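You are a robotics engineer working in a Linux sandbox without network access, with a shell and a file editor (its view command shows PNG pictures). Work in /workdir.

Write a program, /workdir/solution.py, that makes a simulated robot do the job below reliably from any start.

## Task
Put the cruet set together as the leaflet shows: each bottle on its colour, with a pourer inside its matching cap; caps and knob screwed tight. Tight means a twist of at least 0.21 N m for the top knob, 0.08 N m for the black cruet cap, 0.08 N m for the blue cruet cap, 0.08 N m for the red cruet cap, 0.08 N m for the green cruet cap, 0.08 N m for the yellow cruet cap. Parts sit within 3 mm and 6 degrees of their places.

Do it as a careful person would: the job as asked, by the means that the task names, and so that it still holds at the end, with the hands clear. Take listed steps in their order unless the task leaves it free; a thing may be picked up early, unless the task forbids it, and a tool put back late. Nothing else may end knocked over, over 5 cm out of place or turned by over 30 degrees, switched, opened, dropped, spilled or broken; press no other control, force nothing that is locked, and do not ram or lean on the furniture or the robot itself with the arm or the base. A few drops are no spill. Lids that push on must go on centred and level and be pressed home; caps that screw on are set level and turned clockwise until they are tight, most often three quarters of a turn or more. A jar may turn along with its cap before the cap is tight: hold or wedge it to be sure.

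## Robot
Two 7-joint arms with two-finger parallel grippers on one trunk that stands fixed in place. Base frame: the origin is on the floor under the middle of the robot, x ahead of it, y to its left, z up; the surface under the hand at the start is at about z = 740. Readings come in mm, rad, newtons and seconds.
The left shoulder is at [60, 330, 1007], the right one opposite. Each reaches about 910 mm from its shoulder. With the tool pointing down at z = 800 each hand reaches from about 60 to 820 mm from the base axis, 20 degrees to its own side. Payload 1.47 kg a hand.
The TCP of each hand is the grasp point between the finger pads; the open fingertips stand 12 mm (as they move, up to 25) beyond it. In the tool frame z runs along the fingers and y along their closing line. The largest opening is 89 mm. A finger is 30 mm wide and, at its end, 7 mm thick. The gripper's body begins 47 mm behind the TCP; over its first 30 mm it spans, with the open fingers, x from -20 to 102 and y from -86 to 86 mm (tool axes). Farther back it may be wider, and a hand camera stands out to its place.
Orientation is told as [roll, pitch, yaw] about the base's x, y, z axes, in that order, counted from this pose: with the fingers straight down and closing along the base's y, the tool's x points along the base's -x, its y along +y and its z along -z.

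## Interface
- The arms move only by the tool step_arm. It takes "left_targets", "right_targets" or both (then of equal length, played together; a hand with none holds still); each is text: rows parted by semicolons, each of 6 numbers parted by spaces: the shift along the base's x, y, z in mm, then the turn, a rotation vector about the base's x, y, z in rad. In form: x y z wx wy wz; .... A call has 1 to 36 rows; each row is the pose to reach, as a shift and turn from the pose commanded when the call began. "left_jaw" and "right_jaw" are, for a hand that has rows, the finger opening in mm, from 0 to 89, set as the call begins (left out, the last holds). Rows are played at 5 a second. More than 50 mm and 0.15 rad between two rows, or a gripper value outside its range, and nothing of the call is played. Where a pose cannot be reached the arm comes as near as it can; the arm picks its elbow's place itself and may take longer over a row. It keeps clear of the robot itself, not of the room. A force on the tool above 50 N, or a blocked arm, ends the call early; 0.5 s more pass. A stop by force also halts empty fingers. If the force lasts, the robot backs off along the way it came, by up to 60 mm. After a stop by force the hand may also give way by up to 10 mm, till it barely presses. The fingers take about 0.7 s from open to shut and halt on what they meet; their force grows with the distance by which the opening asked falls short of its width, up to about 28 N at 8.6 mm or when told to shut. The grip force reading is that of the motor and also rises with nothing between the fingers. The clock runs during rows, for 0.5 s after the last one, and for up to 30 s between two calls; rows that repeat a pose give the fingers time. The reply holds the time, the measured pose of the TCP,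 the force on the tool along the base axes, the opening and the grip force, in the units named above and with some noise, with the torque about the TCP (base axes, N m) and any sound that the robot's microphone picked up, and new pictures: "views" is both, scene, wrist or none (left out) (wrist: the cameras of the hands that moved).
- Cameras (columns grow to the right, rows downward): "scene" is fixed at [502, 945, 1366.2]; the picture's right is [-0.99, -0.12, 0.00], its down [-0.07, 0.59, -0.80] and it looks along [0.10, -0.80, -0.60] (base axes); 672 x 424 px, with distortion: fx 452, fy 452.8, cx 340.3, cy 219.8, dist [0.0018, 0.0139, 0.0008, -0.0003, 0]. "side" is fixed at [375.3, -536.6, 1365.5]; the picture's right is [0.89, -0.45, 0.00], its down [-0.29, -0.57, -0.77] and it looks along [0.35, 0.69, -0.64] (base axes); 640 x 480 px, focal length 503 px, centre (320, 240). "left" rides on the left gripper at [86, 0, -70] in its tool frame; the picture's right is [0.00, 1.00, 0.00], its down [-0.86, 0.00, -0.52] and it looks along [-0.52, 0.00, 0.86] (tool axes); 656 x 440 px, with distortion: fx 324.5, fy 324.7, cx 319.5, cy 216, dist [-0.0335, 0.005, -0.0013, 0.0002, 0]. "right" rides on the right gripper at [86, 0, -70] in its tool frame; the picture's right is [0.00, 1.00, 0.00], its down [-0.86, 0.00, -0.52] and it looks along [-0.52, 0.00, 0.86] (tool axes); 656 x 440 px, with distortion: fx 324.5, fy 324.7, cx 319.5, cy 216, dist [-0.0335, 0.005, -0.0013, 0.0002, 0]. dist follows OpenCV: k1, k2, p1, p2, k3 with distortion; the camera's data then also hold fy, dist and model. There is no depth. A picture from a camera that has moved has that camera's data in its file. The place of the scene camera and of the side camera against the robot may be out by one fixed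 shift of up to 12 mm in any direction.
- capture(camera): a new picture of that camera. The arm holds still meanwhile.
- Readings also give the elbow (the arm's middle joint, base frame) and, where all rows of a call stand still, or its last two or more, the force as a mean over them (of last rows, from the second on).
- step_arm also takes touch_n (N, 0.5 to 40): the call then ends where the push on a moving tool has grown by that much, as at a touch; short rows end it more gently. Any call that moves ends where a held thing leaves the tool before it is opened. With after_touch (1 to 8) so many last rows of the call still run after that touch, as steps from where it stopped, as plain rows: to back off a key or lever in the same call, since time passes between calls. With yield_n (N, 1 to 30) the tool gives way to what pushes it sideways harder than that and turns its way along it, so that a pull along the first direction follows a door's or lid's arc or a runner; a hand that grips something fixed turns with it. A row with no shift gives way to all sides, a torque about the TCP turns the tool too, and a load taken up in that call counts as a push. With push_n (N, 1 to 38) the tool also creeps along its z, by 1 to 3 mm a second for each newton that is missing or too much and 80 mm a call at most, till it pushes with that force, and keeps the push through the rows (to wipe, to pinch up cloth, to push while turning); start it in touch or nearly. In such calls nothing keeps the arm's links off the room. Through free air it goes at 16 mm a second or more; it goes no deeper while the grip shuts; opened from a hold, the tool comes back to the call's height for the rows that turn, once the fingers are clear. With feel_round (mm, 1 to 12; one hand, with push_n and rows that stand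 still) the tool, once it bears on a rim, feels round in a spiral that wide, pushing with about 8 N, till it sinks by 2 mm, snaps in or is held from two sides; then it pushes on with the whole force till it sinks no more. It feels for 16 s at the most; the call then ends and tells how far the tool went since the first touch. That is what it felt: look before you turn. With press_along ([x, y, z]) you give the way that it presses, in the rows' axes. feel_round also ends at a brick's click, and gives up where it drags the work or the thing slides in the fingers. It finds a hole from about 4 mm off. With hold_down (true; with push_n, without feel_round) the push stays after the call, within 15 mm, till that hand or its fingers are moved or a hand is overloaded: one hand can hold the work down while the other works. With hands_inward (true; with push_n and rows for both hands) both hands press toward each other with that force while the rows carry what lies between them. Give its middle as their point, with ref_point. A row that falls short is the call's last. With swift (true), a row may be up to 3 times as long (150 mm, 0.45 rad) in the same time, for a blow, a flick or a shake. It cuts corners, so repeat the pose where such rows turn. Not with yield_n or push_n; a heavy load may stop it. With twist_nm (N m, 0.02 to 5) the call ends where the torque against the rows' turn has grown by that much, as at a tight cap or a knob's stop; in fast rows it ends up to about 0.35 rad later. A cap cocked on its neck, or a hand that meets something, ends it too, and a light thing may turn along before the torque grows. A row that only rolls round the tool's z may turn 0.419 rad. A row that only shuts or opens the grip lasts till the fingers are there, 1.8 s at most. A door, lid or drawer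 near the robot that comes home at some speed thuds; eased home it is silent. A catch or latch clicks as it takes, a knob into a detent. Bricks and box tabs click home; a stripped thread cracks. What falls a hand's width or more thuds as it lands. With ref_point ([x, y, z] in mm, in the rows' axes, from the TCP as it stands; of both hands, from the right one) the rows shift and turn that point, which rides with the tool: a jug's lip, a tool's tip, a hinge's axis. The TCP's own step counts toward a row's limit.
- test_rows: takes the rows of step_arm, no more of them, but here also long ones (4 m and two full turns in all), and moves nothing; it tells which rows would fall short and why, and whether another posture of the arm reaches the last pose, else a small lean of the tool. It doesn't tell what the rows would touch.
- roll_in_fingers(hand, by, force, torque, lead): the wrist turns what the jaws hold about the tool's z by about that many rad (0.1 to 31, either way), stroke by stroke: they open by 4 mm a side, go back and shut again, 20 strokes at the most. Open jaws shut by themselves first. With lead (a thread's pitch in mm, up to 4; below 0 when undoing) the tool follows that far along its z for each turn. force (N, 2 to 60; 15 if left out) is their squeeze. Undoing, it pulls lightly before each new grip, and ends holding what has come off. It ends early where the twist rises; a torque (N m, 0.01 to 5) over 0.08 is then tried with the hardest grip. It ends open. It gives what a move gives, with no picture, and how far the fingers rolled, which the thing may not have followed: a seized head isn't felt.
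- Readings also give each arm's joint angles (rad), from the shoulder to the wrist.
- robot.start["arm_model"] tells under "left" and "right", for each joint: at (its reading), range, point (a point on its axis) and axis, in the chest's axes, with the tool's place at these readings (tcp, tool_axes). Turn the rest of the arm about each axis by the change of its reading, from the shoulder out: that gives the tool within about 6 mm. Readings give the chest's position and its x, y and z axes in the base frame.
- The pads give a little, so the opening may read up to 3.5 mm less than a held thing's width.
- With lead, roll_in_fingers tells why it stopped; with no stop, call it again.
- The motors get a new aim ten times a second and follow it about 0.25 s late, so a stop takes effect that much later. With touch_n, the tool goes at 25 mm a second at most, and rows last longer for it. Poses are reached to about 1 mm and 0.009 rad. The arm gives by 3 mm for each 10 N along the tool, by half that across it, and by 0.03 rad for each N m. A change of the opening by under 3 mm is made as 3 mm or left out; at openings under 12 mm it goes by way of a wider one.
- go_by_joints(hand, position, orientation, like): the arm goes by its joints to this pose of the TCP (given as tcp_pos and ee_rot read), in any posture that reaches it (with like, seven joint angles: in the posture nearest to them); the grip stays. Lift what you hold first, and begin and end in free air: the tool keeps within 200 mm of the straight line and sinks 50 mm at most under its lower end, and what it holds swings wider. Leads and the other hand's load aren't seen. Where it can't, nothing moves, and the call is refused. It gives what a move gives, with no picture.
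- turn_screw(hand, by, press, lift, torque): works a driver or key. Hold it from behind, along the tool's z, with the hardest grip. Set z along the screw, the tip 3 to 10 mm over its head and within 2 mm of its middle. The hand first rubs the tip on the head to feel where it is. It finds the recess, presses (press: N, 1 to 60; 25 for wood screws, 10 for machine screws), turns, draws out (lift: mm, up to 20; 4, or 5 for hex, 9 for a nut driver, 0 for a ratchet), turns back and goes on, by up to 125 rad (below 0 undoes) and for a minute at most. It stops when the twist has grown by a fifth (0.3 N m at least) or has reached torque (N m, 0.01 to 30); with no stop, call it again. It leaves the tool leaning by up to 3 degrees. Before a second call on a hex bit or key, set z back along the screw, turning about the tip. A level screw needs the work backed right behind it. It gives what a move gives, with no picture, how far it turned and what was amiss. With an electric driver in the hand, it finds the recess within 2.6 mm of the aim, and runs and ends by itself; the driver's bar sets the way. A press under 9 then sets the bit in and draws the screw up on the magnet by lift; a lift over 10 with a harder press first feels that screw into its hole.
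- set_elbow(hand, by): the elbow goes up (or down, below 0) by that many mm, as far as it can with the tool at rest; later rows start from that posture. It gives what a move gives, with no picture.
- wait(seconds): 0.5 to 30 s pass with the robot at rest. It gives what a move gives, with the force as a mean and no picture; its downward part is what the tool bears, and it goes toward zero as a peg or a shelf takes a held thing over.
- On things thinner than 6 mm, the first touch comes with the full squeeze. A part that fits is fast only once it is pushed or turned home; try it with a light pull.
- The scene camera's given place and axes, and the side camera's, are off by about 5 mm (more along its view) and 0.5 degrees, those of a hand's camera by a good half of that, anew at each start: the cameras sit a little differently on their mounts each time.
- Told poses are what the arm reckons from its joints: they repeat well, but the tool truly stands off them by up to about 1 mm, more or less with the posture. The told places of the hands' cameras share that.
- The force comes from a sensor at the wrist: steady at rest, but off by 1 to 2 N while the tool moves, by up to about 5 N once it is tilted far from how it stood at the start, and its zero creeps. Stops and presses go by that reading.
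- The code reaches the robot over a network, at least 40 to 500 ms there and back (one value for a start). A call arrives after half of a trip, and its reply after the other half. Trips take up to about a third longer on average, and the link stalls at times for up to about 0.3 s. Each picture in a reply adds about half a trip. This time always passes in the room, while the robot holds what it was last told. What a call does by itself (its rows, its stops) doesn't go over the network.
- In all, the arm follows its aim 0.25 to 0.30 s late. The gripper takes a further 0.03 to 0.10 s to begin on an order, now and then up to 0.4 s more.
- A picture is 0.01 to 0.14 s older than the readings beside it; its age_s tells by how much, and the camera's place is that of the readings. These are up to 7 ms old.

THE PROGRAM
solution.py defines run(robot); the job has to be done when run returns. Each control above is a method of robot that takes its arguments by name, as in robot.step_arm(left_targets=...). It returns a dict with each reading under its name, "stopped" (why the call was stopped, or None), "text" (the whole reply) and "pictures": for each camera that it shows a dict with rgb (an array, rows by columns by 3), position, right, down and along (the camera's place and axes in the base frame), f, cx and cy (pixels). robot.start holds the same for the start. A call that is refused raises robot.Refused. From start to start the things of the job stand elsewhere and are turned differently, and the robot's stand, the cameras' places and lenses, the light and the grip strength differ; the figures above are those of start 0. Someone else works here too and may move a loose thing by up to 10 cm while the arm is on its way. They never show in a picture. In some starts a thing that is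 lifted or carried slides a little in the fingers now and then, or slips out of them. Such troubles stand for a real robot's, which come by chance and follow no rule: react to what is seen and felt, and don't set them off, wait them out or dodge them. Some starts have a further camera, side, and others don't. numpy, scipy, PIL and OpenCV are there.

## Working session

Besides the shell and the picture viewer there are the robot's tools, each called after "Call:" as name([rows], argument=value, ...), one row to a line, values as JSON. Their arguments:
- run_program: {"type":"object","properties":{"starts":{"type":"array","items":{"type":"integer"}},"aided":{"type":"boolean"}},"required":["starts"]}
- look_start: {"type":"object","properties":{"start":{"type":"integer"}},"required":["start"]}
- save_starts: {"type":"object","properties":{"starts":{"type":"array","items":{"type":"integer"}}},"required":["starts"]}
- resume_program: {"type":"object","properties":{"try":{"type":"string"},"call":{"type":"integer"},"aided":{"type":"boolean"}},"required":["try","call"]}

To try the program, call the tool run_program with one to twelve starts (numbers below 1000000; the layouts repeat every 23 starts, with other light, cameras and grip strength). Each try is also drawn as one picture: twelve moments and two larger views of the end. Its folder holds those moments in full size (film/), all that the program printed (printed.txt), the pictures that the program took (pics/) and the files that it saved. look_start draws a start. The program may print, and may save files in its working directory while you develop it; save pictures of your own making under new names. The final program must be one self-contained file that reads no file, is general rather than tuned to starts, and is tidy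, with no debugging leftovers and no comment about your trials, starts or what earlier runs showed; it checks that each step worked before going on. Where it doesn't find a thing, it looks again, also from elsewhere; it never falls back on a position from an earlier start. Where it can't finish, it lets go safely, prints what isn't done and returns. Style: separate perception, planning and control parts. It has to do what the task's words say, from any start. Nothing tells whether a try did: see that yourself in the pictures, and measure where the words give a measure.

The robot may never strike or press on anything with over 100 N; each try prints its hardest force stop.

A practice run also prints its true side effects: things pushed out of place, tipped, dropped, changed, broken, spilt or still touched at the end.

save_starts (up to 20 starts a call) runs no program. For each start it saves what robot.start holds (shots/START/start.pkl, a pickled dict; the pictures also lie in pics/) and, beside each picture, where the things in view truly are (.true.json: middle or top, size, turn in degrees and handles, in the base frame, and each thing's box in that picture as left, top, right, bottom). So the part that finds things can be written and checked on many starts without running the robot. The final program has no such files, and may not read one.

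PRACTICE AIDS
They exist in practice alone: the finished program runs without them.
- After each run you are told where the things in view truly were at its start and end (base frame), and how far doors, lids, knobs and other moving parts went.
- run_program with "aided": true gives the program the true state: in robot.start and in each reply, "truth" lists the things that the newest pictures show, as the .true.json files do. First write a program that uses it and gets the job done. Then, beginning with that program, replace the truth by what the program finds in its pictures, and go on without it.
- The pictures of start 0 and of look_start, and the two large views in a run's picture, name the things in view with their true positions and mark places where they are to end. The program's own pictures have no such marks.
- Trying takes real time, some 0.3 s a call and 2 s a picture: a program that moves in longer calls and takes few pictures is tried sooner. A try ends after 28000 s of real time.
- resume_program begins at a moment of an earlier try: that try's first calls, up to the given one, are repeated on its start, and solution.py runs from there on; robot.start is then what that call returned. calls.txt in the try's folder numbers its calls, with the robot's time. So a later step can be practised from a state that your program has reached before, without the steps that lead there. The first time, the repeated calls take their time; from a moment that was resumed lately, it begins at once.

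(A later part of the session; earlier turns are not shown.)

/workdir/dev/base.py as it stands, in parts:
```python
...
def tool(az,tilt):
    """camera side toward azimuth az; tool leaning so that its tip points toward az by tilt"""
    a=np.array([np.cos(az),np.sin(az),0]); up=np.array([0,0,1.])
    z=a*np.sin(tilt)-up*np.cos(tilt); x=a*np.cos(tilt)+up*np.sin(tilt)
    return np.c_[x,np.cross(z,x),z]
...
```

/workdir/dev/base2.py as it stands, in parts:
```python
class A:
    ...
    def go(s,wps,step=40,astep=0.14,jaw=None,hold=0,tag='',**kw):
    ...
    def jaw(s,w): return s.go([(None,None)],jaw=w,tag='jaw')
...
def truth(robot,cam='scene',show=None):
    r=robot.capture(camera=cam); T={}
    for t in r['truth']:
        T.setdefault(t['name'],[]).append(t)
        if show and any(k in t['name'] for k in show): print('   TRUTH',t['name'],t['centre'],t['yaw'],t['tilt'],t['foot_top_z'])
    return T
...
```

```bash
cd /workdir; cut -c1-420 runs/008_start5/printed.txt
```

```text
 left 10.7 [505.6, 507.8, 831.6] [0.0, -0.002, 3.14] F [0.6, 0.5, -0.2] T [-0.06, 0.09, 0.0] w 32.5 0.0 q7 -0.44 
 left 12.1 [505.3, 507.6, 797.4] [0.0, -0.002, 3.14] F [0.0, 0.0, -0.1] T [0.01, 0.0, 0.0] w 32.5 0.1 q7 -0.461 
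jaw left 13.1 [505.3, 507.5, 797.2] [0.0, -0.002, 3.14] F [0.2, -0.1, -0.1] T [0.03, 0.04, 0.0] w 17.1 23.0 q7 -0.461 
 left 14.7 [504.5, 507.6, 959.4] [0.0, -0.004, 3.14] F [-0.3, 0.2, -0.5] T [-0.03, -0.04, 0.0] w 17.1 22.9 q7 -0.389 
 left 17.3 [608.2, 260.5, 940.1] [0.0, 0.007, 3.142] F [-0.1, 0.4, -0.1] T [-0.05, -0.03, 0.01] w 17.1 23.2 q7 0.122 
ins left 20.2 [608.7, 260.4, 928.8] [0.0, 0.005, 3.141] F [0.0, 0.1, -0.1] T [-0.02, 0.0, 0.0] w 17.1 23.1 q7 0.122 
down left 24.8 [608.2, 260.7, 848.6] [0.0, 0.005, 3.141] F [0.0, 0.0, -0.2] T [0.0, 0.01, 0.0] w 17.1 23.2 q7 0.12 
jaw left 25.9 [608.2, 260.7, 848.8] [0.0, 0.005, 3.141] F [0.2, 0.1, -0.1] T [-0.01, 0.03, 0.0] w 29.7 0.0 q7 0.12 
 left 27.4 [608.1, 260.9, 978.5] [0.0, 0.0, -3.142] F [0.0, 0.3, -0.6] T [-0.04, 0.0, 0.0] w 29.7 0.0 q7 0.124 
   TRUTH cruet stand [608.0, 261.0, 815.0] -5.0 0 [740.0, 890.0]
   TRUTH short sleeve [608.0, 260.0, 774.0] -23.0 0 [756.0, 792.0]
 left 30.6 [634.2, 492.1, 815.0] [0.0, 0.004, -2.511] F [0.0, 0.2, -0.1] T [-0.02, 0.0, 0.0] w 37.5 0.1 q7 0.271 
 left 32.0 [634.0, 492.7, 782.1] [0.0, 0.002, -2.51] F [0.1, 0.0, 0.0] T [0.0, 0.02, 0.0] w 37.5 0.1 q7 0.264 
jaw left 33.0 [634.3, 492.8, 782.9] [0.0, 0.004, -2.51] F [-0.3, 0.6, 0.3] T [-0.03, -0.04, 0.01] w 24.1 23.2 q7 0.264 
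 left 34.8 [633.7, 492.9, 960.8] [0.0, 0.004, -2.51] F [0.0, 0.0, -0.6] T [0.0, 0.0, 0.0] w 24.1 22.6 q7 0.298 
 left 37.1 [608.1, 260.2, 926.6] [0.0, 0.003, -2.911] F [0.0, 0.2, -0.7] T [-0.04, 0.0, -0.01] w 24.1 23.3 q7 0.349 
ins left 39.1 [608.2, 260.2, 923.3] [0.0, 0.003, -2.911] F [-0.1, 0.2, 0.2] T [-0.03, -0.03, -0.01] w 24.1 22.6 q7 0.351 ["stopped in row 6 (left hand): the force on the tool changed by as much as was asked; the commanded pose now lies on the row's line, as far along as the tool got"]
feel left 49.9 [612.1, 262.3, 844.5] [0.004, 0.01, -2.911] F [0.3, 0.0, 0.8] T [-0.01, 0.0, -0.01] w 24.1 22.9 q7 0.342 ['the left tool went since the first touch: [3.9, 1.9, -78.9]', 'stopped in row 5 (left hand): it sank and bears again, or is held from two sides; the commanded pose is now the measured one']
down left 50.7 [612.5, 262.0, 847.8] [0.004, 0.01, -2.911] F [0.0, 0.2, -0.7] T [-0.03, 0.01, 0.0] w 24.1 23.4 q7 0.342 
jaw left 51.9 [612.6, 262.0, 847.8] [0.004, 0.01, -2.911] F [0.0, 0.0, 0.0] T [0.0, 0.01, 0.0] w 36.4 0.2 q7 0.342 
 left 53.4 [611.9, 262.3, 977.2] [0.004, 0.01, -2.911] F [0.4, 0.2, -0.5] T [-0.02, 0.06, -0.01] w 36.4 0.1 q7 0.347 
   TRUTH cruet stand [608.0, 261.0, 815.0] -5.0 0 [740.0, 890.0]
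   TRUTH ring guard [614.0, 258.0, 802.0] 67.0 0 [792.0, 812.0]
 left 57.0 [568.4, 635.2, 850.6] [0.0, 0.0, -3.14] F [0.0, 0.1, -0.5] T [-0.01, 0.01, 0.0] w 32.5 0.0 q7 -0.621 
 left 58.5 [568.7, 634.4, 810.6] [0.0, 0.0, -3.14] F [0.3, 0.0, 0.1] T [0.01, 0.04, 0.0] w 31.9 0.0 q7 -0.63 
jaw left 59.4 [568.6, 634.3, 810.7] [0.0, 0.0, -3.14] F [0.2, 0.2, 0.2] T [-0.03, 0.03, 0.0] w 17.9 23.0 q7 -0.63 
 left 61.0 [568.7, 634.6, 959.8] [0.0, 0.0, -3.14] F [0.2, 0.1, 0.2] T [-0.02, 0.02, 0.0] w 17.9 23.0 q7 -0.599 
 left 64.2 [608.6, 260.5, 963.6] [0.0, 0.001, -3.14] F [0.1, -0.3, -0.1] T [0.04, 0.02, 0.0] w 17.9 23.1 q7 0.131 
ins left 67.1 [608.2, 261.0, 952.5] [0.0, 0.0, -3.14] F [0.3, 0.1, -0.1] T [-0.01, 0.05, 0.0] w 17.9 22.9 q7 0.131 
down left 71.7 [608.4, 260.9, 882.5] [0.0, 0.001, -3.14] F [0.1, -0.1, 0.4] T [0.03, 0.01, 0.0] w 17.9 23.7 q7 0.131 ["stopped in row 19 (left hand): the force on the tool changed by as much as was asked; the commanded pose now lies on the row's line, as far along as the tool got"]
jaw left 72.8 [608.4, 261.0, 882.4] [0.0, 0.0, -3.14] F [0.0, 0.3, 0.1] T [-0.05, 0.0, 0.0] w 30.0 0.0 q7 0.131 
 left 74.0 [608.3, 261.3, 982.5] [0.0, 0.0, -3.14] F [0.2, 0.0, -0.4] T [0.0, 0.02, 0.0] w 30.0 0.0 q7 0.129 
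   TRUTH cruet stand [608.0, 261.0, 815.0] -5.0 0 [740.0, 890.0]
   TRUTH long sleeve [608.0, 261.0, 845.0] -98.0 0 [812.0, 878.0]
   TRUTH ring guard [614.0, 258.0, 802.0] 67.0 0 [792.0, 812.0]
 left 76.9 [510.5, 425.3, 821.7] [0.0, 0.001, -3.14] F [0.6, 0.0, 0.5] T [0.01, 0.06, 0.0] w 45.9 0.1 q7 -0.236 
 left 78.3 [509.8, 425.1, 782.9] [0.0, 0.0, -3.14] F [0.1, 0.0, 0.2] T [-0.01, 0.01, 0.0] w 45.9 0.0 q7 -0.251 
jaw left 79.3 [509.6, 425.0, 783.0] [0.0, 0.0, -3.14] F [0.2, 0.1, -0.3] T [-0.03, 0.03, 0.0] w 31.9 22.8 q7 -0.251 
 left 80.9 [508.6, 425.1, 959.7] [0.0, 0.0, -3.14] F [0.2, 0.2, -0.4] T [-0.02, 0.03, -0.01] w 31.9 23.3 q7 -0.204 
 left 83.0 [608.2, 261.1, 926.2] [0.0, 0.001, -3.14] F [0.4, -0.3, -0.4] T [0.05, 0.06, 0.0] w 31.9 22.6 q7 0.133 
knob left 86.0 [608.0, 261.2, 918.3] [0.0, 0.001, -3.14] F [0.8, -0.2, 0.1] T [0.05, 0.05, 0.0] w 31.9 22.0 q7 0.133 ["stopped in row 12 (left hand): the force on the tool changed by as much as was asked; the commanded pose now lies on the row's line, as far along as the tool got"]
   TRUTH cruet stand [608.0, 261.0, 815.0] -5.0 0 [740.0, 890.0]
   TRUTH ring guard [614.0, 258.0, 802.0] 67.0 0 [792.0, 812.0]
   TRUTH top knob [608.0, 261.0, 898.0] 90.0 0 [885.0, 911.0]
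roll_in_fingers left 102.8 [607.4, 260.1, 917.6] [0.004, 0.002, 2.225] F [0.2, -0.3, -0.2] T [0.04, 0.03, 0.0] w 48.4 0.1 q7 -0.757 ['fingers rolled: 3.002', 'strokes: 3']
   TRUTH cruet stand [607.0, 259.0, 815.0] -6.0 0 [740.0, 890.0]
   TRUTH ring guard [613.0, 256.0, 802.0] 66.0 0 [792.0, 812.0]
   TRUTH top knob [607.0, 259.0, 898.0] -82.0 0 [885.0, 911.0]
roll_in_fingers left 119.5 [606.2, 258.6, 916.9] [0.005, -0.003, 1.321] F [0.3, 0.0, 0.0] T [0.0, 0.04, -0.01] w 47.6 0.2 q7 -1.621 ['fingers rolled: 3.002', 'strokes: 3']
   TRUTH cruet stand [606.0, 257.0, 815.0] -8.0 0 [740.0, 890.0]
   TRUTH ring guard [611.0, 255.0, 802.0] 65.0 0 [792.0, 812.0]
   TRUTH top knob [606.0, 257.0, 897.0] 106.0 0 [884.0, 910.0]
roll_in_fingers left 136.5 [606.1, 260.5, 916.6] [0.007, 0.004, 0.405] F [0.2, 0.1, -0.2] T [-0.01, 0.02, -0.01] w 47.3 0.0 q7 -2.463 ['fingers rolled: 3.002', 'strokes: 3']
   TRUTH cruet stand [606.0, 260.0, 815.0] -14.0 0 [740.0, 890.0]
   TRUTH ring guard [611.0, 257.0, 802.0] 58.0 0 [792.0, 812.0]
   TRUTH top knob [606.0, 260.0, 897.0] -66.0 0 [884.0, 910.0]
```

```bash
cd /workdir; cat >> dev/base2.py <<'EOF'
def Rz(a): return Rot.from_rotvec([0,0,a]).as_matrix()
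def spin(a,ang,astep=0.4,dz=0,**kw):
    n=int(np.ceil(abs(ang)/astep)); p,Q=a.cmd
    return a.go([(p+(0,0,dz*i/n),Rz(ang*i/n)@Q) for i in range(1,n+1)],astep=1,**kw)
def q7(a): return a.sh['last'][a.h+'_joint angles'][6]
EOF
cat > dev/e6.py <<'EOF'
def run(robot):
    sh={'last':robot.wait(seconds=0.5)}; a=A(robot,'left',sh)
    p,Q=a.cmd; a.go([((606,260,917),tool(np.arctan2(Q[1,0],Q[0,0]),0))],jaw=40)
    for i in range(10):
        spin(a,2.4-q7(a),tag='back'); a.jaw(0)
        l=spin(a,-4.8,twist_nm=0.08,push_n=8,tag='turn'); truth(robot,show=['stand','guard','knob'])
        if l['stopped']: break
        a.jaw(40)
    for i in range(24):
        l=spin(a,-0.06,astep=0.03,push_n=20,hold=2,tag='tight')
        if i%4==0: truth(robot,show=['stand','guard','knob'])
    a.jaw(40); truth(robot,show=['stand','guard','knob'])
EOF
cat dev/base.py dev/base2.py dev/e6.py > solution.py
```

```text
(no output)
```

Call:
resume_program(try="008_start5", call=54, aided=true)

```text
start 5: the program ran to its end; ended at 232 s after 63 calls; force stops 0; side effects: cruet knob is still touched; picture: runs/009_start5/film.png
truly, at the start (base frame, mm): cruet stand middle [608.0, 261.0, 815.0], turned -5.0 degrees; short sleeve middle [505.0, 508.0, 768.0], turned -41.0 degrees; long sleeve middle [569.0, 635.0, 773.0], turned -96.0 degrees; ring guard middle [634.0, 493.0, 760.0], turned 90.0 degrees; black banded cruet middle [665.0, 5.0, 798.0], turned -90.0 degrees; pourer middle [617.0, 19.0, 763.0], turned -128.0 degrees; blue banded cruet middle [553.0, 99.0, 798.0], turned -156.0 degrees; pourer middle [487.0, 31.0, 763.0], turned 155.0 degrees; red banded cruet middle [701.0, 101.0, 798.0], turned -54.0 degrees; pourer middle [723.0, 30.0, 763.0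], turned -27.0 degrees; green banded cruet middle [565.0, 5.0, 798.0], turned -90.0 degrees; pourer middle [573.0, -76.0, 763.0], turned -26.0 degrees; yellow banded cruet middle [629.0, 105.0, 798.0], turned 174.0 degrees; pourer middle [761.0, 36.0, 763.0], turned -2.0 degrees; top knob middle [510.0, 425.0, 763.0], turned 90.0 degrees; black cruet cap middle [519.0, -100.0, 766.0], turned -172.0 degrees
truly, at the end (base frame, mm): cruet stand middle [606.0, 258.0, 815.0], turned -16.0 degrees; short sleeve middle [606.0, 257.0, 774.0], turned -35.0 degrees; long sleeve middle [606.0, 258.0, 845.0], turned -110.0 degrees; ring guard middle [611.0, 254.0, 802.0], turned 55.0 degrees; black banded cruet middle [665.0, 5.0, 798.0], turned -90.0 degrees; pourer middle [617.0, 19.0, 763.0], turned -128.0 degrees; blue banded cruet middle [553.0, 99.0, 798.0], turned -156.0 degrees; pourer middle [487.0, 31.0, 763.0], turned 155.0 degrees; red banded cruet middle [701.0, 101.0, 798.0], turned -54.0 degrees; pourer middle [723.0, 30.0, 763.0], turned -27.0 degrees; green banded cruet middle [565.0, 5.0, 798.0], turned -90.0 degrees; pourer middle [573.0, -76.0, 763.0], turned -26.0 degrees; yellow banded cruet middle [629.0, 105.0, 798.0], turned 174.0 degrees; pourer middle [761.0, 36.0, 763.0], turned -2.0 degrees; top knob middle [606.0, 258.0, 891.0], turned 35.0 degrees; black cruet cap middle [519.0, -100.0, 766.0], turned -172.0 degrees
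2.5, 1.5, 18.5] T [-0.01, 0.25, 0.18] w 28.0 20.5 q7 -2.988 
   TRUTH cruet stand [607.0, 260.0, 815.0] -14.0 0 [740.0, 890.0]
   TRUTH ring guard [612.0, 257.0, 802.0] 58.0 0 [792.0, 812.0]
   TRUTH top knob [607.0, 260.0, 891.0] 70.0 0 [878.0, 904.0]
tight left 217.3 [609.9, 259.5, 857.4] [0.002, -0.017, -0.224] F [-7.4, 2.6, 21.7] T [-0.15, -0.19, 0.19] w 28.0 20.8 q7 -3.04 
tight left 218.7 [609.9, 259.4, 857.3] [0.002, -0.016, -0.286] F [-6.9, 1.7, 20.8] T [-0.06, -0.23, 0.23] w 28.0 21.0 q7 -3.082 
tight left 220.1 [609.9, 259.2, 857.2] [0.003, -0.018, -0.342] F [-2.8, 0.8, 18.0] T [-0.09, -0.02, 0.26] w 28.0 20.3 q7 -3.082 
tight left 221.5 [610.2, 259.1, 857.4] [0.004, -0.017, -0.405] F [-0.7, 0.4, 16.4] T [-0.09, 0.04, 0.25] w 27.7 20.4 q7 -3.084 
   TRUTH cruet stand [607.0, 260.0, 815.0] -14.0 0 [740.0, 890.0]
   TRUTH ring guard [612.0, 256.0, 802.0] 58.0 0 [792.0, 812.0]
   TRUTH top knob [607.0, 260.0, 891.0] 57.0 0 [878.0, 904.0]
tight left 223.0 [610.2, 258.9, 857.4] [0.003, -0.016, -0.464] F [-6.2, 1.8, 21.1] T [0.09, -0.03, 0.22] w 27.7 21.0 q7 -3.079 
tight left 224.4 [610.1, 258.8, 857.3] [0.004, -0.016, -0.523] F [-2.9, 2.0, 20.7] T [0.04, 0.45, 0.29] w 27.7 21.1 q7 -3.081 
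tight left 225.8 [610.0, 258.6, 857.2] [0.005, -0.016, -0.585] F [-0.1, 0.9, 18.2] T [0.12, 0.4, 0.3] w 27.7 20.9 q7 -3.081 
tight left 227.2 [609.9, 257.7, 856.8] [0.005, -0.016, -0.646] F [2.8, -0.2, 16.2] T [0.04, 0.38, 0.26] w 27.7 21.0 q7 -3.081 
   TRUTH cruet stand [607.0, 259.0, 815.0] -15.0 0 [740.0, 890.0]
   TRUTH ring guard [612.0, 256.0, 802.0] 57.0 0 [792.0, 812.0]
   TRUTH top knob [607.0, 259.0, 891.0] 43.0 0 [878.0, 904.0]
tight left 228.7 [609.7, 256.5, 856.7] [0.007, -0.016, -0.71] F [3.6, -1.2, 18.1] T [0.14, 0.4, 0.19] w 27.2 20.8 q7 -3.082 
tight left 230.1 [609.4, 256.3, 856.7] [0.009, -0.014, -0.771] F [1.0, 1.0, 17.2] T [-0.45, 0.18, 0.26] w 26.9 21.2 q7 -3.079 
tight left 230.9 [609.0, 256.9, 856.6] [0.009, -0.012, -0.792] F [2.3, -1.7, 18.3] T [0.15, 0.03, 0.17] w 26.9 20.4 q7 -3.056 ['left hand out of reach, approached as far as the arm can: row 1 (row 1: joint 7 at its end (1 is at the shoulder); short by 0.0 mm and 0.0 rad)']
jaw left 232.3 [608.5, 256.9, 857.5] [0.009, -0.012, -0.794] F [-0.4, -1.6, 1.9] T [0.08, 0.04, 0.01] w 40.3 0.1 q7 -3.054 
   TRUTH cruet stand [606.0, 258.0, 815.0] -16.0 0 [740.0, 890.0]
   TRUTH ring guard [611.0, 254.0, 802.0] 55.0 0 [792.0, 812.0]
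   TRUTH top knob [606.0, 258.0, 891.0] 35.0 0 [878.0, 904.0]
```

```bash
cd /workdir; cut -c1-330 runs/009_start5/printed.txt
```

```text
 left 138.7 [605.9, 260.3, 917.7] [-0.005, 0.002, 0.405] F [0.2, 0.0, 0.1] T [0.0, 0.02, -0.01] w 40.0 0.0 q7 -2.471 
back left 141.8 [606.0, 260.0, 917.8] [0.002, -0.003, -1.001] F [0.1, 0.0, -0.1] T [0.0, 0.01, 0.0] w 40.0 0.1 q7 2.241 
jaw left 143.1 [606.2, 260.2, 917.8] [0.002, -0.003, -1.004] F [1.4, 0.4, 0.1] T [-0.01, 0.05, 0.0] w 31.6 22.7 q7 2.238 
turn left 148.2 [606.5, 260.8, 916.3] [0.0, -0.005, 0.485] F [-0.5, 1.8, 7.5] T [-0.01, 0.09, 0.02] w 31.6 23.1 q7 -2.402 
   TRUTH cruet stand [606.0, 260.0, 815.0] -14.0 0 [740.0, 890.0]
   TRUTH ring guard [611.0, 257.0, 802.0] 58.0 0 [792.0, 812.0]
   TRUTH top knob [606.0, 260.0, 896.0] 19.0 0 [883.0, 909.0]
jaw left 149.8 [606.4, 260.8, 916.3] [0.0, -0.004, 0.485] F [0.1, 0.1, -0.1] T [-0.01, 0.01, 0.0] w 39.5 0.0 q7 -2.402 
back left 153.0 [606.0, 260.1, 911.7] [0.0, -0.004, -0.998] F [0.5, -0.2, -0.2] T [0.04, 0.08, 0.0] w 39.5 0.1 q7 2.231 
jaw left 154.0 [606.0, 260.3, 911.6] [0.0, -0.004, -1.0] F [0.9, 0.1, 0.0] T [0.01, 0.09, 0.01] w 31.1 23.0 q7 2.229 
turn left 157.4 [606.3, 260.5, 910.6] [0.0, -0.004, 0.484] F [-4.1, 0.7, 8.0] T [0.02, 0.18, 0.03] w 31.1 23.0 q7 -2.409 
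   TRUTH cruet stand [606.0, 260.0, 815.0] -14.0 0 [740.0, 890.0]
   TRUTH ring guard [611.0, 257.0, 802.0] 58.0 0 [792.0, 812.0]
   TRUTH top knob [606.0, 260.0, 895.0] 104.0 0 [882.0, 908.0]
jaw left 159.0 [606.2, 260.6, 910.6] [0.002, -0.005, 0.482] F [0.2, 0.0, 0.0] T [0.0, 0.03, 0.0] w 40.3 0.0 q7 -2.409 
back left 162.2 [606.3, 260.6, 905.4] [0.002, 0.003, -0.988] F [0.3, 0.1, 0.1] T [-0.01, 0.03, 0.01] w 40.3 0.2 q7 2.234 
jaw left 163.2 [606.1, 260.6, 905.2] [0.002, 0.003, -0.989] F [0.5, 0.5, 0.1] T [-0.02, 0.0, 0.01] w 31.9 23.2 q7 2.234 
turn left 167.4 [606.0, 260.7, 904.3] [0.0, 0.002, 0.492] F [-3.5, 0.8, 8.0] T [0.02, 0.21, 0.03] w 31.9 22.6 q7 -2.403 
   TRUTH cruet stand [606.0, 260.0, 815.0] -14.0 0 [740.0, 890.0]
   TRUTH ring guard [611.0, 257.0, 802.0] 58.0 0 [792.0, 812.0]
   TRUTH top knob [606.0, 260.0, 894.0] -171.0 0 [881.0, 907.0]
jaw left 169.0 [605.9, 260.7, 904.3] [0.0, 0.002, 0.492] F [0.1, 0.0, -0.1] T [0.01, 0.01, 0.0] w 40.0 0.0 q7 -2.402 
back left 172.3 [605.6, 260.4, 900.1] [0.0, 0.0, -0.988] F [0.0, -0.1, -0.1] T [0.03, 0.0, 0.0] w 40.0 0.2 q7 2.227 
jaw left 173.3 [605.9, 260.8, 900.0] [0.0, -0.002, -0.988] F [1.6, 0.6, -0.3] T [0.01, 0.01, 0.01] w 31.6 22.9 q7 2.225 
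turn left 177.1 [606.0, 260.4, 899.0] [-0.002, 0.002, 0.492] F [-2.6, 1.8, 6.6] T [-0.02, 0.16, 0.02] w 31.6 22.7 q7 -2.403 
   TRUTH cruet stand [606.0, 260.0, 815.0] -14.0 0 [740.0, 890.0]
   TRUTH ring guard [611.0, 257.0, 802.0] 58.0 0 [792.0, 812.0]
   TRUTH top knob [606.0, 260.0, 893.0] -86.0 0 [880.0, 906.0]
jaw left 178.8 [605.9, 260.3, 898.9] [-0.002, 0.002, 0.491] F [0.3, 0.0, -0.2] T [0.0, 0.04, 0.0] w 40.3 0.0 q7 -2.403 
back left 182.0 [605.9, 260.1, 894.5] [0.002, 0.002, -0.984] F [0.0, -0.2, 0.2] T [0.03, 0.0, 0.0] w 40.3 0.1 q7 2.225 
jaw left 183.0 [606.4, 260.4, 894.8] [0.002, 0.0, -0.984] F [1.4, 0.6, 0.5] T [0.0, 0.02, 0.03] w 31.1 23.0 q7 2.225 
turn left 186.4 [606.4, 260.5, 893.9] [0.001, 0.0, 0.497] F [-2.9, 1.0, 7.0] T [0.0, 0.16, 0.03] w 31.1 23.1 q7 -2.391 
   TRUTH cruet stand [606.0, 260.0, 815.0] -14.0 0 [740.0, 890.0]
   TRUTH ring guard [611.0, 257.0, 802.0] 58.0 0 [792.0, 812.0]
   TRUTH top knob [606.0, 260.0, 892.0] -2.0 0 [879.0, 905.0]
jaw left 187.9 [606.3, 260.5, 893.9] [0.002, 0.0, 0.494] F [0.2, 0.3, 0.0] T [-0.04, 0.04, 0.0] w 40.0 0.1 q7 -2.395 
back left 190.9 [606.5, 260.7, 889.1] [-0.002, -0.004, -0.99] F [0.4, 0.2, 0.0] T [-0.03, 0.06, 0.0] w 40.0 0.1 q7 2.21 
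jaw left 191.9 [606.4, 260.5, 889.4] [0.0, -0.002, -0.99] F [1.9, 1.7, 0.2] T [-0.01, 0.03, 0.02] w 31.6 23.0 q7 2.21 
turn left 197.2 [606.3, 260.6, 888.3] [-0.002, -0.003, 0.604] F [-1.0, 2.0, 1.1] T [-0.02, -0.03, -0.01] w 31.6 23.1 q7 -2.285 ['stopped in row 12 (left hand): the torque grew by the amount asked; the commanded pose is now the measured one']
   TRUTH cruet stand [606.0, 260.0, 815.0] -14.0 0 [740.0, 890.0]
   TRUTH ring guard [611.0, 257.0, 802.0] 58.0 0 [792.0, 812.0]
   TRUTH top knob [606.0, 260.0, 891.0] 89.0 0 [878.0, 904.0]
tight left 198.7 [607.1, 260.9, 886.4] [-0.003, -0.012, 0.55] F [-7.8, 3.0, 17.1] T [-0.01, 0.14, 0.02] w 31.6 22.9 q7 -2.332 
   TRUTH cruet stand [606.0, 260.0, 815.0] -14.0 0 [740.0, 890.0]
   TRUTH ring guard [611.0, 257.0, 802.0] 58.0 0 [792.0, 812.0]
   TRUTH top knob [606.0, 260.0, 891.0] 87.0 0 [878.0, 904.0]
tight left 200.2 [607.7, 261.0, 884.2] [-0.005, -0.007, 0.489] F [-6.7, 3.5, 17.5] T [-0.02, 0.08, 0.02] w 31.6 23.1 q7 -2.395 
tight left 201.6 [608.3, 261.3, 882.6] [-0.005, -0.017, 0.433] F [-7.7, 3.6, 19.5] T [0.05, 0.11, 0.06] w 31.1 23.4 q7 -2.442 
tight left 203.0 [608.6, 261.1, 881.0] [-0.001, -0.016, 0.37] F [-5.8, 3.4, 19.1] T [-0.01, 0.06, -0.02] w 31.1 22.2 q7 -2.499 
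tight left 204.4 [609.3, 261.0, 877.6] [-0.002, -0.012, 0.309] F [-4.2, 3.3, 16.2] T [-0.02, 0.05, -0.09] w 31.6 22.3 q7 -2.559 
   TRUTH cruet stand [606.0, 260.0, 815.0] -14.0 0 [740.0, 890.0]
   TRUTH ring guard [612.0, 257.0, 802.0] 58.0 0 [792.0, 812.0]
   TRUTH top knob [606.0, 260.0, 891.0] 84.0 0 [878.0, 904.0]
tight left 205.9 [609.5, 261.0, 875.4] [-0.005, -0.016, 0.249] F [-4.4, 3.2, 19.8] T [-0.03, 0.04, -0.01] w 30.5 22.8 q7 -2.615 
tight left 207.3 [609.8, 260.9, 874.7] [-0.002, -0.017, 0.201] F [-3.9, 3.2, 19.7] T [-0.06, 0.11, 0.14] w 30.5 23.2 q7 -2.656 
tight left 208.7 [610.0, 260.7, 874.2] [-0.002, -0.016, 0.138] F [-4.9, 3.3, 21.4] T [-0.04, 0.08, 0.18] w 30.5 22.7 q7 -2.716 
tight left 210.1 [610.0, 260.7, 873.7] [0.0, -0.017, 0.074] F [-3.8, 1.7, 19.4] T [-0.09, 0.06, 0.23] w 30.8 22.2 q7 -2.773 
   TRUTH cruet stand [607.0, 260.0, 815.0] -14.0 0 [740.0, 890.0]
   TRUTH ring guard [612.0, 257.0, 802.0] 58.0 0 [792.0, 812.0]
   TRUTH top knob [607.0, 260.0, 891.0] 77.0 0 [878.0, 904.0]
tight left 211.6 [610.2, 260.5, 873.3] [-0.002, -0.019, 0.023] F [-3.7, 1.3, 19.1] T [-0.03, 0.0, 0.28] w 31.1 22.3 q7 -2.824 
tight left 213.0 [609.3, 260.3, 863.5] [0.002, -0.016, -0.044] F [1.1, 1.0, 8.6] T [0.01, 0.08, 0.16] w 32.5 19.6 q7 -2.878 
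tight left 214.4 [609.4, 259.7, 859.6] [-0.002, -0.019, -0.108] F [-3.5, 1.7, 17.6] T [-0.01, 0.02, 0.11] w 28.0 20.9 q7 -2.937 
tight left 215.8 [609.8, 259.7, 857.5] [0.002, -0.017, -0.167] F [-2.5, 1.5, 18.5] T [-0.01, 0.25, 0.18] w 28.0 20.5 q7 -2.988 
   TRUTH cruet stand [607.0, 260.0, 815.0] -14.0 0 [740.0, 890.0]
   TRUTH ring guard [612.0, 257.0, 802.0] 58.0 0 [792.0, 812.0]
   TRUTH top knob [607.0, 260.0, 891.0] 70.0 0 [878.0, 904.0]
tight left 217.3 [609.9, 259.5, 857.4] [0.002, -0.017, -0.224] F [-7.4, 2.6, 21.7] T [-0.15, -0.19, 0.19] w 28.0 20.8 q7 -3.04 
tight left 218.7 [609.9, 259.4, 857.3] [0.002, -0.016, -0.286] F [-6.9, 1.7, 20.8] T [-0.06, -0.23, 0.23] w 28.0 21.0 q7 -3.082 
tight left 220.1 [609.9, 259.2, 857.2] [0.003, -0.018, -0.342] F [-2.8, 0.8, 18.0] T [-0.09, -0.02, 0.26] w 28.0 20.3 q7 -3.082 
tight left 221.5 [610.2, 259.1, 857.4] [0.004, -0.017, -0.405] F [-0.7, 0.4, 16.4] T [-0.09, 0.04, 0.25] w 27.7 20.4 q7 -3.084 
   TRUTH cruet stand [607.0, 260.0, 815.0] -14.0 0 [740.0, 890.0]
   TRUTH ring guard [612.0, 256.0, 802.0] 58.0 0 [792.0, 812.0]
   TRUTH top knob [607.0, 260.0, 891.0] 57.0 0 [878.0, 904.0]
tight left 223.0 [610.2, 258.9, 857.4] [0.003, -0.016, -0.464] F [-6.2, 1.8, 21.1] T [0.09, -0.03, 0.22] w 27.7 21.0 q7 -3.079 
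tight left 224.4 [610.1, 258.8, 857.3] [0.004, -0.016, -0.523] F [-2.9, 2.0, 20.7] T [0.04, 0.45, 0.29] w 27.7 21.1 q7 -3.081 
tight left 225.8 [610.0, 258.6, 857.2] [0.005, -0.016, -0.585] F [-0.1, 0.9, 18.2] T [0.12, 0.4, 0.3] w 27.7 20.9 q7 -3.081 
tight left 227.2 [609.9, 257.7, 856.8] [0.005, -0.016, -0.646] F [2.8, -0.2, 16.2] T [0.04, 0.38, 0.26] w 27.7 21.0 q7 -3.081 
   TRUTH cruet stand [607.0, 259.0, 815.0] -15.0 0 [740.0, 890.0]
   TRUTH ring guard [612.0, 256.0, 802.0] 57.0 0 [792.0, 812.0]
   TRUTH top knob [607.0, 259.0, 891.0] 43.0 0 [878.0, 904.0]
tight left 228.7 [609.7, 256.5, 856.7] [0.007, -0.016, -0.71] F [3.6, -1.2, 18.1] T [0.14, 0.4, 0.19] w 27.2 20.8 q7 -3.082 
tight left 230.1 [609.4, 256.3, 856.7] [0.009, -0.014, -0.771] F [1.0, 1.0, 17.2] T [-0.45, 0.18, 0.26] w 26.9 21.2 q7 -3.079 
tight left 230.9 [609.0, 256.9, 856.6] [0.009, -0.012, -0.792] F [2.3, -1.7, 18.3] T [0.15, 0.03, 0.17] w 26.9 20.4 q7 -3.056 ['left hand out of reach, approached as far as the arm can: row 1 (row 1: joint 7 at its end (1 is at the shoulder); short by 0.0 mm and 0.0 rad)']
jaw left 232.3 [608.5, 256.9, 857.5] [0.009, -0.012, -0.794] F [-0.4, -1.6, 1.9] T [0.08, 0.04, 0.01] w 40.3 0.1 q7 -3.054 
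   TRUTH cruet stand [606.0, 258.0, 815.0] -16.0 0 [740.0, 890.0]
   TRUTH ring guard [611.0, 254.0, 802.0] 55.0 0 [792.0, 812.0]
   TRUTH top knob [606.0, 258.0, 891.0] 35.0 0 [878.0, 904.0]
```

```bash
cd /workdir && ls -la . dev runs shots shots/0 shots/0/pics && cat dev/base.py dev/base2.py
```

```text
.:
total 40
drwxr-xr-x  8 agent agent 4096 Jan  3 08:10 .
drwxr-xr-x 22 root  root  4096 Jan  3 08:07 ..
drwxr-xr-x  2 agent agent 4096 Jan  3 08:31 dev
drwxr-xr-x  2 agent agent 4096 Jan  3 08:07 pics
drwxr-xr-x 11 agent agent 4096 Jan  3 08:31 runs
drwxr-xr-x 14 agent agent 4096 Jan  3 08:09 shots
-rw-r--r--  1 agent agent 5748 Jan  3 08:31 solution.py
drwxr-xr-x  3 agent agent 4096 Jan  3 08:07 start0
drwxr-xr-x  2 agent agent 4096 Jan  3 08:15 tmp

dev:
total 56
drwxr-xr-x 2 agent agent 4096 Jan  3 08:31 .
drwxr-xr-x 8 agent agent 4096 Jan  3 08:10 ..
-rw-r--r-- 1 agent agent 2652 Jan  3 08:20 base.py
-rw-r--r-- 1 agent agent 2509 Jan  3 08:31 base2.py
-rw-r--r-- 1 agent agent  593 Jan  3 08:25 crops.py
-rw-r--r-- 1 agent agent 1203 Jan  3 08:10 e1.py
-rw-r--r-- 1 agent agent 1905 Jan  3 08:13 e2.py
-rw-r--r-- 1 agent agent 2424 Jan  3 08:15 e3.py
-rw-r--r-- 1 agent agent  848 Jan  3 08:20 e4.py
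-rw-r--r-- 1 agent agent 1773 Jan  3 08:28 e5.py
-rw-r--r-- 1 agent agent  587 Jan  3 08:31 e6.py
-rw-r--r-- 1 agent agent 1287 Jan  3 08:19 geo.py
-rw-r--r-- 1 agent agent  568 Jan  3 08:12 mont.py
-rw-r--r-- 1 agent agent  641 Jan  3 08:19 pk.py

runs:
total 44
drwxr-xr-x 11 agent agent 4096 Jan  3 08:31 .
drwxr-xr-x  8 agent agent 4096 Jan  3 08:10 ..
drwxr-xr-x  3 agent agent 4096 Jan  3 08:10 002_start1
drwxr-xr-x  4 agent agent 4096 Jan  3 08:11 003_start0
drwxr-xr-x  4 agent agent 4096 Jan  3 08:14 004_start0
drwxr-xr-x  4 agent agent 4096 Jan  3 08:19 005_start0
drwxr-xr-x  4 agent agent 4096 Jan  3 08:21 006_start1
drwxr-xr-x  4 agent agent 4096 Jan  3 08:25 007_start0
drwxr-xr-x  4 agent agent 4096 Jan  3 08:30 008_start3
drwxr-xr-x  4 agent agent 4096 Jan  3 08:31 008_start5
drwxr-xr-x  4 agent agent 4096 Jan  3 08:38 009_start5

shots:
total 56
drwxr-xr-x 14 agent agent 4096 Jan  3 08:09 .
drwxr-xr-x  8 agent agent 4096 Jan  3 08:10 ..
drwxr-xr-x  3 agent agent 4096 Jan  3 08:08 0
drwxr-xr-x  3 agent agent 4096 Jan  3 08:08 1
drwxr-xr-x  3 agent agent 4096 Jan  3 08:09 10
drwxr-xr-x  3 agent agent 4096 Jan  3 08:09 11
drwxr-xr-x  3 agent agent 4096 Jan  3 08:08 2
drwxr-xr-x  3 agent agent 4096 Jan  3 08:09 3
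drwxr-xr-x  3 agent agent 4096 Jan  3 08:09 4
drwxr-xr-x  3 agent agent 4096 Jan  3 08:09 5
drwxr-xr-x  3 agent agent 4096 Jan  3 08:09 6
drwxr-xr-x  3 agent agent 4096 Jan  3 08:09 7
drwxr-xr-x  3 agent agent 4096 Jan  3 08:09 8
drwxr-xr-x  3 agent agent 4096 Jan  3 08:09 9

shots/0:
total 3444
drwxr-xr-x  3 agent agent    4096 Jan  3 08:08 .
drwxr-xr-x 14 agent agent    4096 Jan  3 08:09 ..
drwxr-xr-x  2 agent agent    4096 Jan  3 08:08 pics
-rw-r--r--  1 agent agent 3513530 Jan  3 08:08 start.pkl

shots/0/pics:
total 1668
drwxr-xr-x 2 agent agent   4096 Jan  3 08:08 .
drwxr-xr-x 3 agent agent   4096 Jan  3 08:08 ..
-rw-r--r-- 1 agent agent    273 Jan  1  1970 000_left.json
-rw-r--r-- 1 agent agent 456968 Jan  1  1970 000_left.png
-rw-r--r-- 1 agent agent   2723 Jan  1  1970 000_left.true.json
-rw-r--r-- 1 agent agent    272 Jan  1  1970 000_right.json
-rw-r--r-- 1 agent agent 371146 Jan  1  1970 000_right.png
-rw-r--r-- 1 agent agent   2676 Jan  1  1970 000_right.true.json
-rw-r--r-- 1 agent agent    275 Jan  1  1970 000_scene.json
-rw-r--r-- 1 agent agent 422494 Jan  1  1970 000_scene.png
-rw-r--r-- 1 agent agent   2763 Jan  1  1970 000_scene.true.json
-rw-r--r-- 1 agent agent    197 Jan  1  1970 000_side.json
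-rw-r--r-- 1 agent agent 408985 Jan  1  1970 000_side.png
-rw-r--r-- 1 agent agent   2676 Jan  1  1970 000_side.true.json
import numpy as np, cv2, pickle
from scipy.spatial.transform import Rotation as Rot
R0=np.diag([-1.,1,-1])
def rpy(r,p,y): return Rot.from_euler('xyz',[r,p,y]).as_matrix()@R0
class X:
    def __init__(s,robot):
        s.r=robot; s.last=robot.start; s.n=0
    def pose(s,h):
        return np.array(s.last[h+'_tcp_pos'],float), rpy(*s.last[h+'_ee_rot'])
    def rows(s,h,wps,step=40,astep=0.14):
        p0,Q0=s.pose(h); p,Q=p0,Q0; out=[]
        for pn,Qn in wps:
            pn=np.array(pn,float); Qn=Q if Qn is None else Qn
            rv=Rot.from_matrix(Qn@Q.T).as_rotvec()
            n=max(1,int(np.ceil(max(np.linalg.norm(pn-p)/step,np.linalg.norm(rv)/astep))))
            for i in range(1,n+1):
                out.append((p+(pn-p)*i/n, Rot.from_rotvec(rv*i/n).as_matrix()@Q))
            p,Q=pn,Qn
        return out
    def move(s,h,wps,step=40,astep=0.14,jaw=None,show=False,**kw):
        rows=s.rows(h,wps,step,astep)
        while rows:
            p0,Q0=s.pose(h)
            t='; '.join(' '.join('%.4f'%v for v in np.r_[p-p0,Rot.from_matrix(Q@Q0.T).as_rotvec()]) for p,Q in rows[:36])
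            a={h+'_targets':t}
            if jaw is not None: a[h+'_jaw']=jaw
            s.last=s.r.step_arm(**a,**kw); rows=rows[36:]
            if s.last['stopped']: print('STOPPED',s.last['stopped']); break
        if show: print(s.last['text'])
        s.brief(h)
        return s.last
    def brief(s,h):
        l=s.last; print(h,'t',l['t'],l[h+'_tcp_pos'],l[h+'_ee_rot'],'F',l[h+'_force'],'T',l[h+'_wrist_torque'],'w',l[h+'_width'],l[h+'_grip_force'],'q',l[h+'_joint angles'])
    def jaw(s,h,w,n=1):
        s.last=s.r.step_arm(**{h+'_targets':'; '.join(['0 0 0 0 0 0']*n),h+'_jaw':w}); s.brief(h); return s.last
    def cap(s,c,name=None):
        r=s.r.capture(camera=c); s.n+=1
        pickle.dump({k:v for k,v in r.items() if k not in ('left','right','scene','side')},open(f'cap_{name or s.n}.pkl','wb'))
        return r
def tool(az,tilt):
    """camera side toward azimuth az; tool leaning so that its tip points toward az by tilt"""
    a=np.array([np.cos(az),np.sin(az),0]); up=np.array([0,0,1.])
    z=a*np.sin(tilt)-up*np.cos(tilt); x=a*np.cos(tilt)+up*np.sin(tilt)
    return np.c_[x,np.cross(z,x),z]
D=np.radians
def lookat(target,az,tilt,dist):
    Q=tool(az,tilt); al=Q@np.array([-.517,0,.856]); cam=np.array(target,float)-al*dist
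    return cam-Q@np.array([86,0,-70.]),Q
def home(x,robot):
    x.last=robot.go_by_joints(hand='left',position=[450,330,1000],orientation=[0,0,3.14159],like=[0,0,0,2,0,1.3,0])
    x.last=robot.go_by_joints(hand='right',position=[450,-330,1000],orientation=[0,0,3.14159],like=[0,0,0,2,0,1.3,0])
class A:
    def __init__(s,robot,h,sh):
        s.r=robot; s.h=h; s.sh=sh; s.cmd=s.pose()
    def pose(s):
        l=s.sh['last']; return np.array(l[s.h+'_tcp_pos'],float), rpy(*l[s.h+'_ee_rot'])
    def got(s,l,tag=''):
        s.sh['last']=l; h=s.h
        extra=[x for x in l['text'].split('\n') if not x.startswith(('t:','left_','right_','chest','left joints','right joints'))]
        print(tag,h,l['t'],l[h+'_tcp_pos'],l[h+'_ee_rot'],'F',l[h+'_force'],'T',l[h+'_wrist_torque'],'w',l[h+'_width'],l[h+'_grip_force'],'q7',l[h+'_joint angles'][6],extra or '')
        return l
    def go(s,wps,step=40,astep=0.14,jaw=None,hold=0,tag='',**kw):
        p,Q=s.cmd; rows=[]
        for pn,Qn in wps:
            pn=p if pn is None else np.array(pn,float); Qn=Q if Qn is None else Qn
            rv=Rot.from_matrix(Qn@Q.T).as_rotvec()
            n=max(1,int(np.ceil(max(np.linalg.norm(pn-p)/step,np.linalg.norm(rv)/astep))))
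            rows+=[(p+(pn-p)*i/n, Rot.from_rotvec(rv*i/n).as_matrix()@Q) for i in range(1,n+1)]
            p,Q=pn,Qn
        rows+=[rows[-1]]*hold
        while rows:
            p0,Q0=s.cmd
            a={s.h+'_targets':'; '.join(' '.join('%.4f'%v for v in np.r_[p-p0,Rot.from_matrix(Q@Q0.T).as_rotvec()]) for p,Q in rows[:36])}
            if jaw is not None: a[s.h+'_jaw']=jaw
            l=s.got(s.r.step_arm(**a,**kw),tag); s.cmd=rows[:36][-1]; rows=rows[36:]
            if l['stopped'] or 'push_n' in kw: s.cmd=s.pose(); break
        return l
    def jaw(s,w): return s.go([(None,None)],jaw=w,tag='jaw')
    def dz(s,d,**kw): return s.go([(s.cmd[0]+(0,0,d),None)],**kw)
    def call(s,name,**kw):
        l=s.got(getattr(s.r,name)(**kw),name); s.cmd=s.pose(); return l
def truth(robot,cam='scene',show=None):
    r=robot.capture(camera=cam); T={}
    for t in r['truth']:
        T.setdefault(t['name'],[]).append(t)
        if show and any(k in t['name'] for k in show): print('   TRUTH',t['name'],t['centre'],t['yaw'],t['tilt'],t['foot_top_z'])
    return T
def pick(a,c,top,w,depth,az=0,up=960):
    a.go([((*a.cmd[0][:2],max(up,a.cmd[0][2])),None),((*c[:2],up),tool(az,0)),((*c[:2],top+45),None)],jaw=w+14)
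    a.go([((*c[:2],top-depth+25),None)],step=10); a.jaw(0); a.go([((*c[:2],up),None)])
def Rz(a): return Rot.from_rotvec([0,0,a]).as_matrix()
def spin(a,ang,astep=0.4,dz=0,**kw):
    n=int(np.ceil(abs(ang)/astep)); p,Q=a.cmd
    return a.go([(p+(0,0,dz*i/n),Rz(ang*i/n)@Q) for i in range(1,n+1)],astep=1,**kw)
def q7(a): return a.sh['last'][a.h+'_joint angles'][6]
```

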